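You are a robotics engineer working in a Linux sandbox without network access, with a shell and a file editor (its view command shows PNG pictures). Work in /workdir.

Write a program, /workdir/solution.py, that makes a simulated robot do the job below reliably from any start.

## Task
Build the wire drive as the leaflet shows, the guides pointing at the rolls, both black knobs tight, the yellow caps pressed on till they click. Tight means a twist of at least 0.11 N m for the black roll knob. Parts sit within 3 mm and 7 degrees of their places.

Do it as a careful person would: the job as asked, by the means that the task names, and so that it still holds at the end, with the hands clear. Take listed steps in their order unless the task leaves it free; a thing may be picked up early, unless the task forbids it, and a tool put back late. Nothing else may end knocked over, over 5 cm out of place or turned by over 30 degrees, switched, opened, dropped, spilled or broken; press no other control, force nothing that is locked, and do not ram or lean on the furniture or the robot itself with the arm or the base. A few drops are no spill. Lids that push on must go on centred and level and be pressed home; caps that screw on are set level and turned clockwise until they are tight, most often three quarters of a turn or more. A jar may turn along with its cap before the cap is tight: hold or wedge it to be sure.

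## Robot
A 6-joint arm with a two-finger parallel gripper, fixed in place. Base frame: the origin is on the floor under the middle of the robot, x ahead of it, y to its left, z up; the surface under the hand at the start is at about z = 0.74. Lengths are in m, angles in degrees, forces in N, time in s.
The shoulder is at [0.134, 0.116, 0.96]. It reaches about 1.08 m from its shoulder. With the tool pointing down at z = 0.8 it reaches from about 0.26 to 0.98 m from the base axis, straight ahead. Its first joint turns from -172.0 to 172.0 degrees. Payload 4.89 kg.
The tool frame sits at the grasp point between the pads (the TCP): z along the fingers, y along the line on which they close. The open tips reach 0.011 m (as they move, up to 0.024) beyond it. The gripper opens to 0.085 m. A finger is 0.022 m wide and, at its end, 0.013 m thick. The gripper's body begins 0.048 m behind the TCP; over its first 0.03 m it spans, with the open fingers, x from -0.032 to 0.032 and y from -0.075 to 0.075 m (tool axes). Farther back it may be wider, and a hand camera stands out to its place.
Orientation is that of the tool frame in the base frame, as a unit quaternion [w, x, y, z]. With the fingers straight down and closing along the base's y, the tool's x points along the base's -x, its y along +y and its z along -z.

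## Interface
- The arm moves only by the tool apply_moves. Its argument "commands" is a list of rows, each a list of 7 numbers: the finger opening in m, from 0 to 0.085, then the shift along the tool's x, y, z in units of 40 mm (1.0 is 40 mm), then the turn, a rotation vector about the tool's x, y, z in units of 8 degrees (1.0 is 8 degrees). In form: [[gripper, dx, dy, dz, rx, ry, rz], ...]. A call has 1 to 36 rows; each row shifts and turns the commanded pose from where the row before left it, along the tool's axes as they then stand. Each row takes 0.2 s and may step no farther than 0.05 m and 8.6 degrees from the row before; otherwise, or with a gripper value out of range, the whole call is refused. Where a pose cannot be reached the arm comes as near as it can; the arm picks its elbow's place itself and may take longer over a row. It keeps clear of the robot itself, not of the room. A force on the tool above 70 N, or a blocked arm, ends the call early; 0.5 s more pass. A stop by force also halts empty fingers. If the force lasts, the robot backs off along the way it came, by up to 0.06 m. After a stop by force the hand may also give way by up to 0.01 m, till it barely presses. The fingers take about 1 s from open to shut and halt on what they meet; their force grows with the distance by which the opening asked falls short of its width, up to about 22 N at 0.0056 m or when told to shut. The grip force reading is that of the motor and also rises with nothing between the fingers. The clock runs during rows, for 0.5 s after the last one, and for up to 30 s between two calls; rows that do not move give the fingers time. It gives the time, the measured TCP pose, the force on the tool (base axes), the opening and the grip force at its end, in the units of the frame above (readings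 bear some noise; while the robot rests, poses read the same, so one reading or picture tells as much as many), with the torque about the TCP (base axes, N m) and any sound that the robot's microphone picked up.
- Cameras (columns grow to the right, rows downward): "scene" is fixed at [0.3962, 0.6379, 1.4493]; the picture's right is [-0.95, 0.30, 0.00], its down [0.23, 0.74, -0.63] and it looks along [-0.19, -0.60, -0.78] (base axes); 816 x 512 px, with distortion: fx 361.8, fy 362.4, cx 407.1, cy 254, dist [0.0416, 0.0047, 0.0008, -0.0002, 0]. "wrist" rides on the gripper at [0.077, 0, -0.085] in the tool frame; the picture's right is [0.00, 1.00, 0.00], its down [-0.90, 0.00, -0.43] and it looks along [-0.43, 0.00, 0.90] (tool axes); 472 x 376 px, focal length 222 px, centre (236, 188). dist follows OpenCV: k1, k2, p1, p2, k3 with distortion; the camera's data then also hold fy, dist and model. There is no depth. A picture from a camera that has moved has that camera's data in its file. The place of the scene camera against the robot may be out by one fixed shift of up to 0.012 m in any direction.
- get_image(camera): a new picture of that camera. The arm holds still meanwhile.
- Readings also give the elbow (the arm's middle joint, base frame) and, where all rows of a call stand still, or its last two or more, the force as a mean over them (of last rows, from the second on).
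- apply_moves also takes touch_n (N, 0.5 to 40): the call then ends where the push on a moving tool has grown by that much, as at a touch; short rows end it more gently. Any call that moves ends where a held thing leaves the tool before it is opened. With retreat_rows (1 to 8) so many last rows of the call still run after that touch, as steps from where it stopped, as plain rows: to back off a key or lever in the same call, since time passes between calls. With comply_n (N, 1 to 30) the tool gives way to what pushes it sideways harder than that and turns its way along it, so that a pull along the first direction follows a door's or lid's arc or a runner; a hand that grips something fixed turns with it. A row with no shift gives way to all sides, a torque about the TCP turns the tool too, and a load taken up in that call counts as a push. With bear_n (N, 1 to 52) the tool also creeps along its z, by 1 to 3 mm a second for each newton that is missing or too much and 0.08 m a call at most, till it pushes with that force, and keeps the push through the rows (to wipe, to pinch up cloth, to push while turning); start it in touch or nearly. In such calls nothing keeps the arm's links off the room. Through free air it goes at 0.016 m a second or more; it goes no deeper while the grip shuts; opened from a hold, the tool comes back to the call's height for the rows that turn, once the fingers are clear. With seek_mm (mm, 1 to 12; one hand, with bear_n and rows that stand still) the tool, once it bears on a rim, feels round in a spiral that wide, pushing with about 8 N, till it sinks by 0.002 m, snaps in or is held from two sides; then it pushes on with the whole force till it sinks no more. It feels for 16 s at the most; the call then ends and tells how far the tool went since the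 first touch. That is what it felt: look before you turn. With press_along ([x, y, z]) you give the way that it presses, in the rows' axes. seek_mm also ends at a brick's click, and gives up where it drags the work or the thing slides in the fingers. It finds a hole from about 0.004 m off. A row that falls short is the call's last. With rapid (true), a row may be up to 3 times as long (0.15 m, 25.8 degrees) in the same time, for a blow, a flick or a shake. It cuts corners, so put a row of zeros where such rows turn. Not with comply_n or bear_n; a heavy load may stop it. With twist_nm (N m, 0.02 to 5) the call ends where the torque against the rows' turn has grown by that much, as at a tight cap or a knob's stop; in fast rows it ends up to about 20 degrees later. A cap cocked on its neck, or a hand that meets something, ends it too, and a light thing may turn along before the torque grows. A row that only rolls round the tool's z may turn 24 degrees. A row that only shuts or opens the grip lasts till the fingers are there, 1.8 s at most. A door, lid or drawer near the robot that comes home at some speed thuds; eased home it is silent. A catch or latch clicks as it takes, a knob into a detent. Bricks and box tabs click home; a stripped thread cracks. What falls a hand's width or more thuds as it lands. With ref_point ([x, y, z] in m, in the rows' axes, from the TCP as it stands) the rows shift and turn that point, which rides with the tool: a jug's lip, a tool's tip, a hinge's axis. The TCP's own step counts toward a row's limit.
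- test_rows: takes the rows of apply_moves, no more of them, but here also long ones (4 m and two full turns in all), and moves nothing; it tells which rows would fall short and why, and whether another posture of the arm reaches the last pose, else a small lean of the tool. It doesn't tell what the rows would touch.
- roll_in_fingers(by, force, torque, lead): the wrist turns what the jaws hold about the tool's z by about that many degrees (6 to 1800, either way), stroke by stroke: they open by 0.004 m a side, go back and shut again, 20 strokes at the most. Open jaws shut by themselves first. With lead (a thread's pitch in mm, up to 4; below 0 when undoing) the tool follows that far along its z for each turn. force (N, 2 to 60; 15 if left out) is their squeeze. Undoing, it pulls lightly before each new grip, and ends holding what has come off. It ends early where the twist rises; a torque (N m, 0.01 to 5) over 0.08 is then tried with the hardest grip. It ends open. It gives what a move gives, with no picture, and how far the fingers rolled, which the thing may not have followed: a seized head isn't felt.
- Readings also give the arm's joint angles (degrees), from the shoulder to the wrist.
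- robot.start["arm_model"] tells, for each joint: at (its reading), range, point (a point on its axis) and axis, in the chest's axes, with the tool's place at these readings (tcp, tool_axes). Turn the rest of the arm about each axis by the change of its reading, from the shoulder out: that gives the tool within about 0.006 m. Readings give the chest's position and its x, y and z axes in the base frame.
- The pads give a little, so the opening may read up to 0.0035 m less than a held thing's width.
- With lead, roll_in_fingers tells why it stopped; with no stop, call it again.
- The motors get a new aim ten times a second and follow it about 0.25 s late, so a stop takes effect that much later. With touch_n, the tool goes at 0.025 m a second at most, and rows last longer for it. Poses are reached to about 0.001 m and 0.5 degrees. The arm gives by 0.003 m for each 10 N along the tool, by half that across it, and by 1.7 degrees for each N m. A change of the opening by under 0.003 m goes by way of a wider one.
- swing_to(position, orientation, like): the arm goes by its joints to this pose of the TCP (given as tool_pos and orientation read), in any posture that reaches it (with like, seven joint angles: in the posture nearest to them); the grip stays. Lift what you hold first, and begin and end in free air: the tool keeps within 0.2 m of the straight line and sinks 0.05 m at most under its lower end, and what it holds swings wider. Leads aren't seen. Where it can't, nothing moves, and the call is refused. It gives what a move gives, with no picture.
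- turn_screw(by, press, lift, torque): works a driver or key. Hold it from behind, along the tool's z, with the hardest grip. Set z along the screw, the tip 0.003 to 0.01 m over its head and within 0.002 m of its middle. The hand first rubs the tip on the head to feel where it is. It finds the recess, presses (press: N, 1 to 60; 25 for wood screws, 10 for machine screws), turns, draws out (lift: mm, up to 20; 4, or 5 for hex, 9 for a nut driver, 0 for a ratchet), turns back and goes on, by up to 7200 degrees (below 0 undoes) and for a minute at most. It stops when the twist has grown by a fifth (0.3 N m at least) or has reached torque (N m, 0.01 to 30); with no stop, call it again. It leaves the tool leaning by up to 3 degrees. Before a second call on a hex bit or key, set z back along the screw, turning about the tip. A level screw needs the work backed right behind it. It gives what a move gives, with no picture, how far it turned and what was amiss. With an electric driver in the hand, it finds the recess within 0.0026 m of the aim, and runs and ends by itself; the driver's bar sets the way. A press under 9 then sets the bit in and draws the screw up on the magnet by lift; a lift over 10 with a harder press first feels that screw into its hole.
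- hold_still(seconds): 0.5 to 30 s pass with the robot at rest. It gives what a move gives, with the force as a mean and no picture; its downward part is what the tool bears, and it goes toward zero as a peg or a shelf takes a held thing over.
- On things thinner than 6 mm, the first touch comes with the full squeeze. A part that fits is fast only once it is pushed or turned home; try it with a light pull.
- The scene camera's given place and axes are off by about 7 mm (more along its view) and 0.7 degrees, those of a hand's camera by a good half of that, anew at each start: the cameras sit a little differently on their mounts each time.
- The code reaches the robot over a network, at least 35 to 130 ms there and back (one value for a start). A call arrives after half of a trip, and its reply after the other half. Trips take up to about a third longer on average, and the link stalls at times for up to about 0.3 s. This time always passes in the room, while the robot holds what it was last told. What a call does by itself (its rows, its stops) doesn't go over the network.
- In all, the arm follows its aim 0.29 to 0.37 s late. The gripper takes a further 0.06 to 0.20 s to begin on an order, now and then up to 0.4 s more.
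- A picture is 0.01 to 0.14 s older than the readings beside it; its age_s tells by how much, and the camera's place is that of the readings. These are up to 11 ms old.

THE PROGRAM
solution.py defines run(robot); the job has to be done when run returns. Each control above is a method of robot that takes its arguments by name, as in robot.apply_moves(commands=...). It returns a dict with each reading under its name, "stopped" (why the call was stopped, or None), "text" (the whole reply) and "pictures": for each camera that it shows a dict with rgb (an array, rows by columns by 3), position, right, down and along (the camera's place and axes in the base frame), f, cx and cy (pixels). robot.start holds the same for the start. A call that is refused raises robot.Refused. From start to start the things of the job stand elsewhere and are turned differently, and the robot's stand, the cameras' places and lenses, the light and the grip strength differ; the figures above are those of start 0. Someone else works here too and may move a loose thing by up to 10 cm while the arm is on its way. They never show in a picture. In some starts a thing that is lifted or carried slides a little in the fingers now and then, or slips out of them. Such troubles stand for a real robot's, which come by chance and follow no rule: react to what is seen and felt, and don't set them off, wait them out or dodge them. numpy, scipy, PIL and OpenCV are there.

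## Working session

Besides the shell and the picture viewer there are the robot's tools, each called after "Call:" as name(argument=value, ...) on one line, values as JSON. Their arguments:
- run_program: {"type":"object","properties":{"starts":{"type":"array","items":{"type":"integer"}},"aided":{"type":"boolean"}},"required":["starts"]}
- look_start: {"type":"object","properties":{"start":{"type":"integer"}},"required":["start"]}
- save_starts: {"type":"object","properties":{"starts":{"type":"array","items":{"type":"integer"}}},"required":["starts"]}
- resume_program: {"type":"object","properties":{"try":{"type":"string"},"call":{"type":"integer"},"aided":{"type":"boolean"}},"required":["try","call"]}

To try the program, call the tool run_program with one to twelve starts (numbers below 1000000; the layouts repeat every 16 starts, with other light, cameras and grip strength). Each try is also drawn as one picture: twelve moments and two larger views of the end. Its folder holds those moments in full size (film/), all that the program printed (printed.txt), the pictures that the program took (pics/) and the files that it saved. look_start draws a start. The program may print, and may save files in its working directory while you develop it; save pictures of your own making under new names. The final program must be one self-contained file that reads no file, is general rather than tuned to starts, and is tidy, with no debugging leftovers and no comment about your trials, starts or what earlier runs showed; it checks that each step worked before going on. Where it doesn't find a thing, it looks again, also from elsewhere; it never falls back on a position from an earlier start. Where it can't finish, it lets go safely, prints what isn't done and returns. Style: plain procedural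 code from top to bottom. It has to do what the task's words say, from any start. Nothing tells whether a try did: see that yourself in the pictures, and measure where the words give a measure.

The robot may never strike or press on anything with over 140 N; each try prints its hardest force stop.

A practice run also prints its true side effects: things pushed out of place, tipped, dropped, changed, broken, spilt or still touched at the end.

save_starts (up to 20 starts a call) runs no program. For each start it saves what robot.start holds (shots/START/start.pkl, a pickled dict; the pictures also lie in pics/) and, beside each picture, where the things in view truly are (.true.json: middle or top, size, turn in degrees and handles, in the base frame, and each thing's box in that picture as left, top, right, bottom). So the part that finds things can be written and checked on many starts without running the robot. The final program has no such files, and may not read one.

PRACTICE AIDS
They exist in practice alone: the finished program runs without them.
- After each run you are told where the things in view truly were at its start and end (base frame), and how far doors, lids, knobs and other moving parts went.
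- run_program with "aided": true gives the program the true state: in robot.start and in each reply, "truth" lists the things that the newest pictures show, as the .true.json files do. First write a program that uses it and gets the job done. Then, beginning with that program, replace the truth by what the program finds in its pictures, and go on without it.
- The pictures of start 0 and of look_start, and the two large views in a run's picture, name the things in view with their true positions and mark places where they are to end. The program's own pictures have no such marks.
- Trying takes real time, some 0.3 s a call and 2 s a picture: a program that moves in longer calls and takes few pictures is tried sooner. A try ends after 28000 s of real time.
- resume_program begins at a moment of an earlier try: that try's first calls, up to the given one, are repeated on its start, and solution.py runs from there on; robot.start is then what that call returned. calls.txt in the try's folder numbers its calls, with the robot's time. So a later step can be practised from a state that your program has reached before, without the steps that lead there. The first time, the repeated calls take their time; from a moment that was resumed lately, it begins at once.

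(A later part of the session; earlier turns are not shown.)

View /workdir/v/b.png

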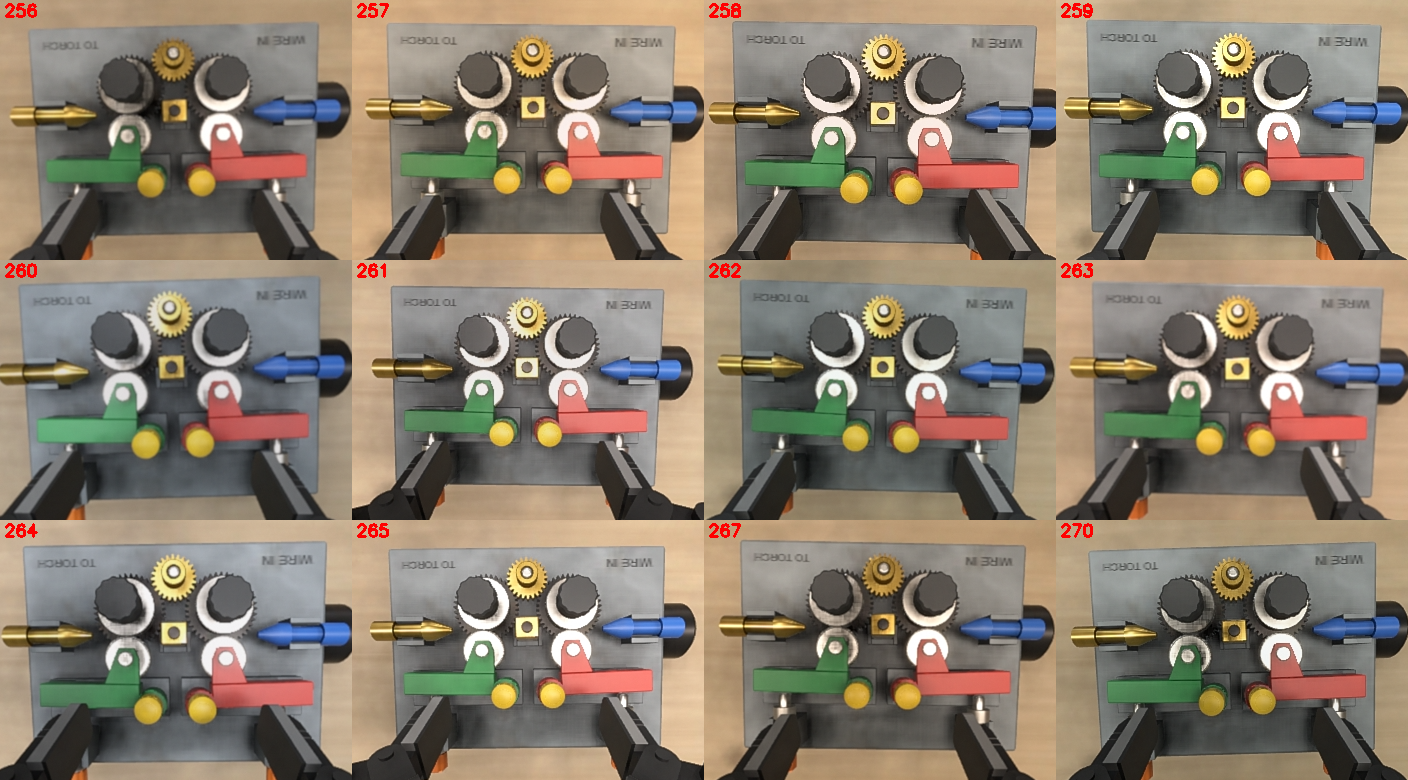

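```bash
cd /workdir && cmp solution.py keep/v038.py && echo identical && python3 -m py_compile solution.py && echo compiles && wc -l solution.py && grep -nE "open\(|pickle|np\.load|imread|imwrite|truth|\.save\(" solution.py; echo "grep rc $?"
```

```text
identical
compiles
1723 solution.py
grep rc 1
```

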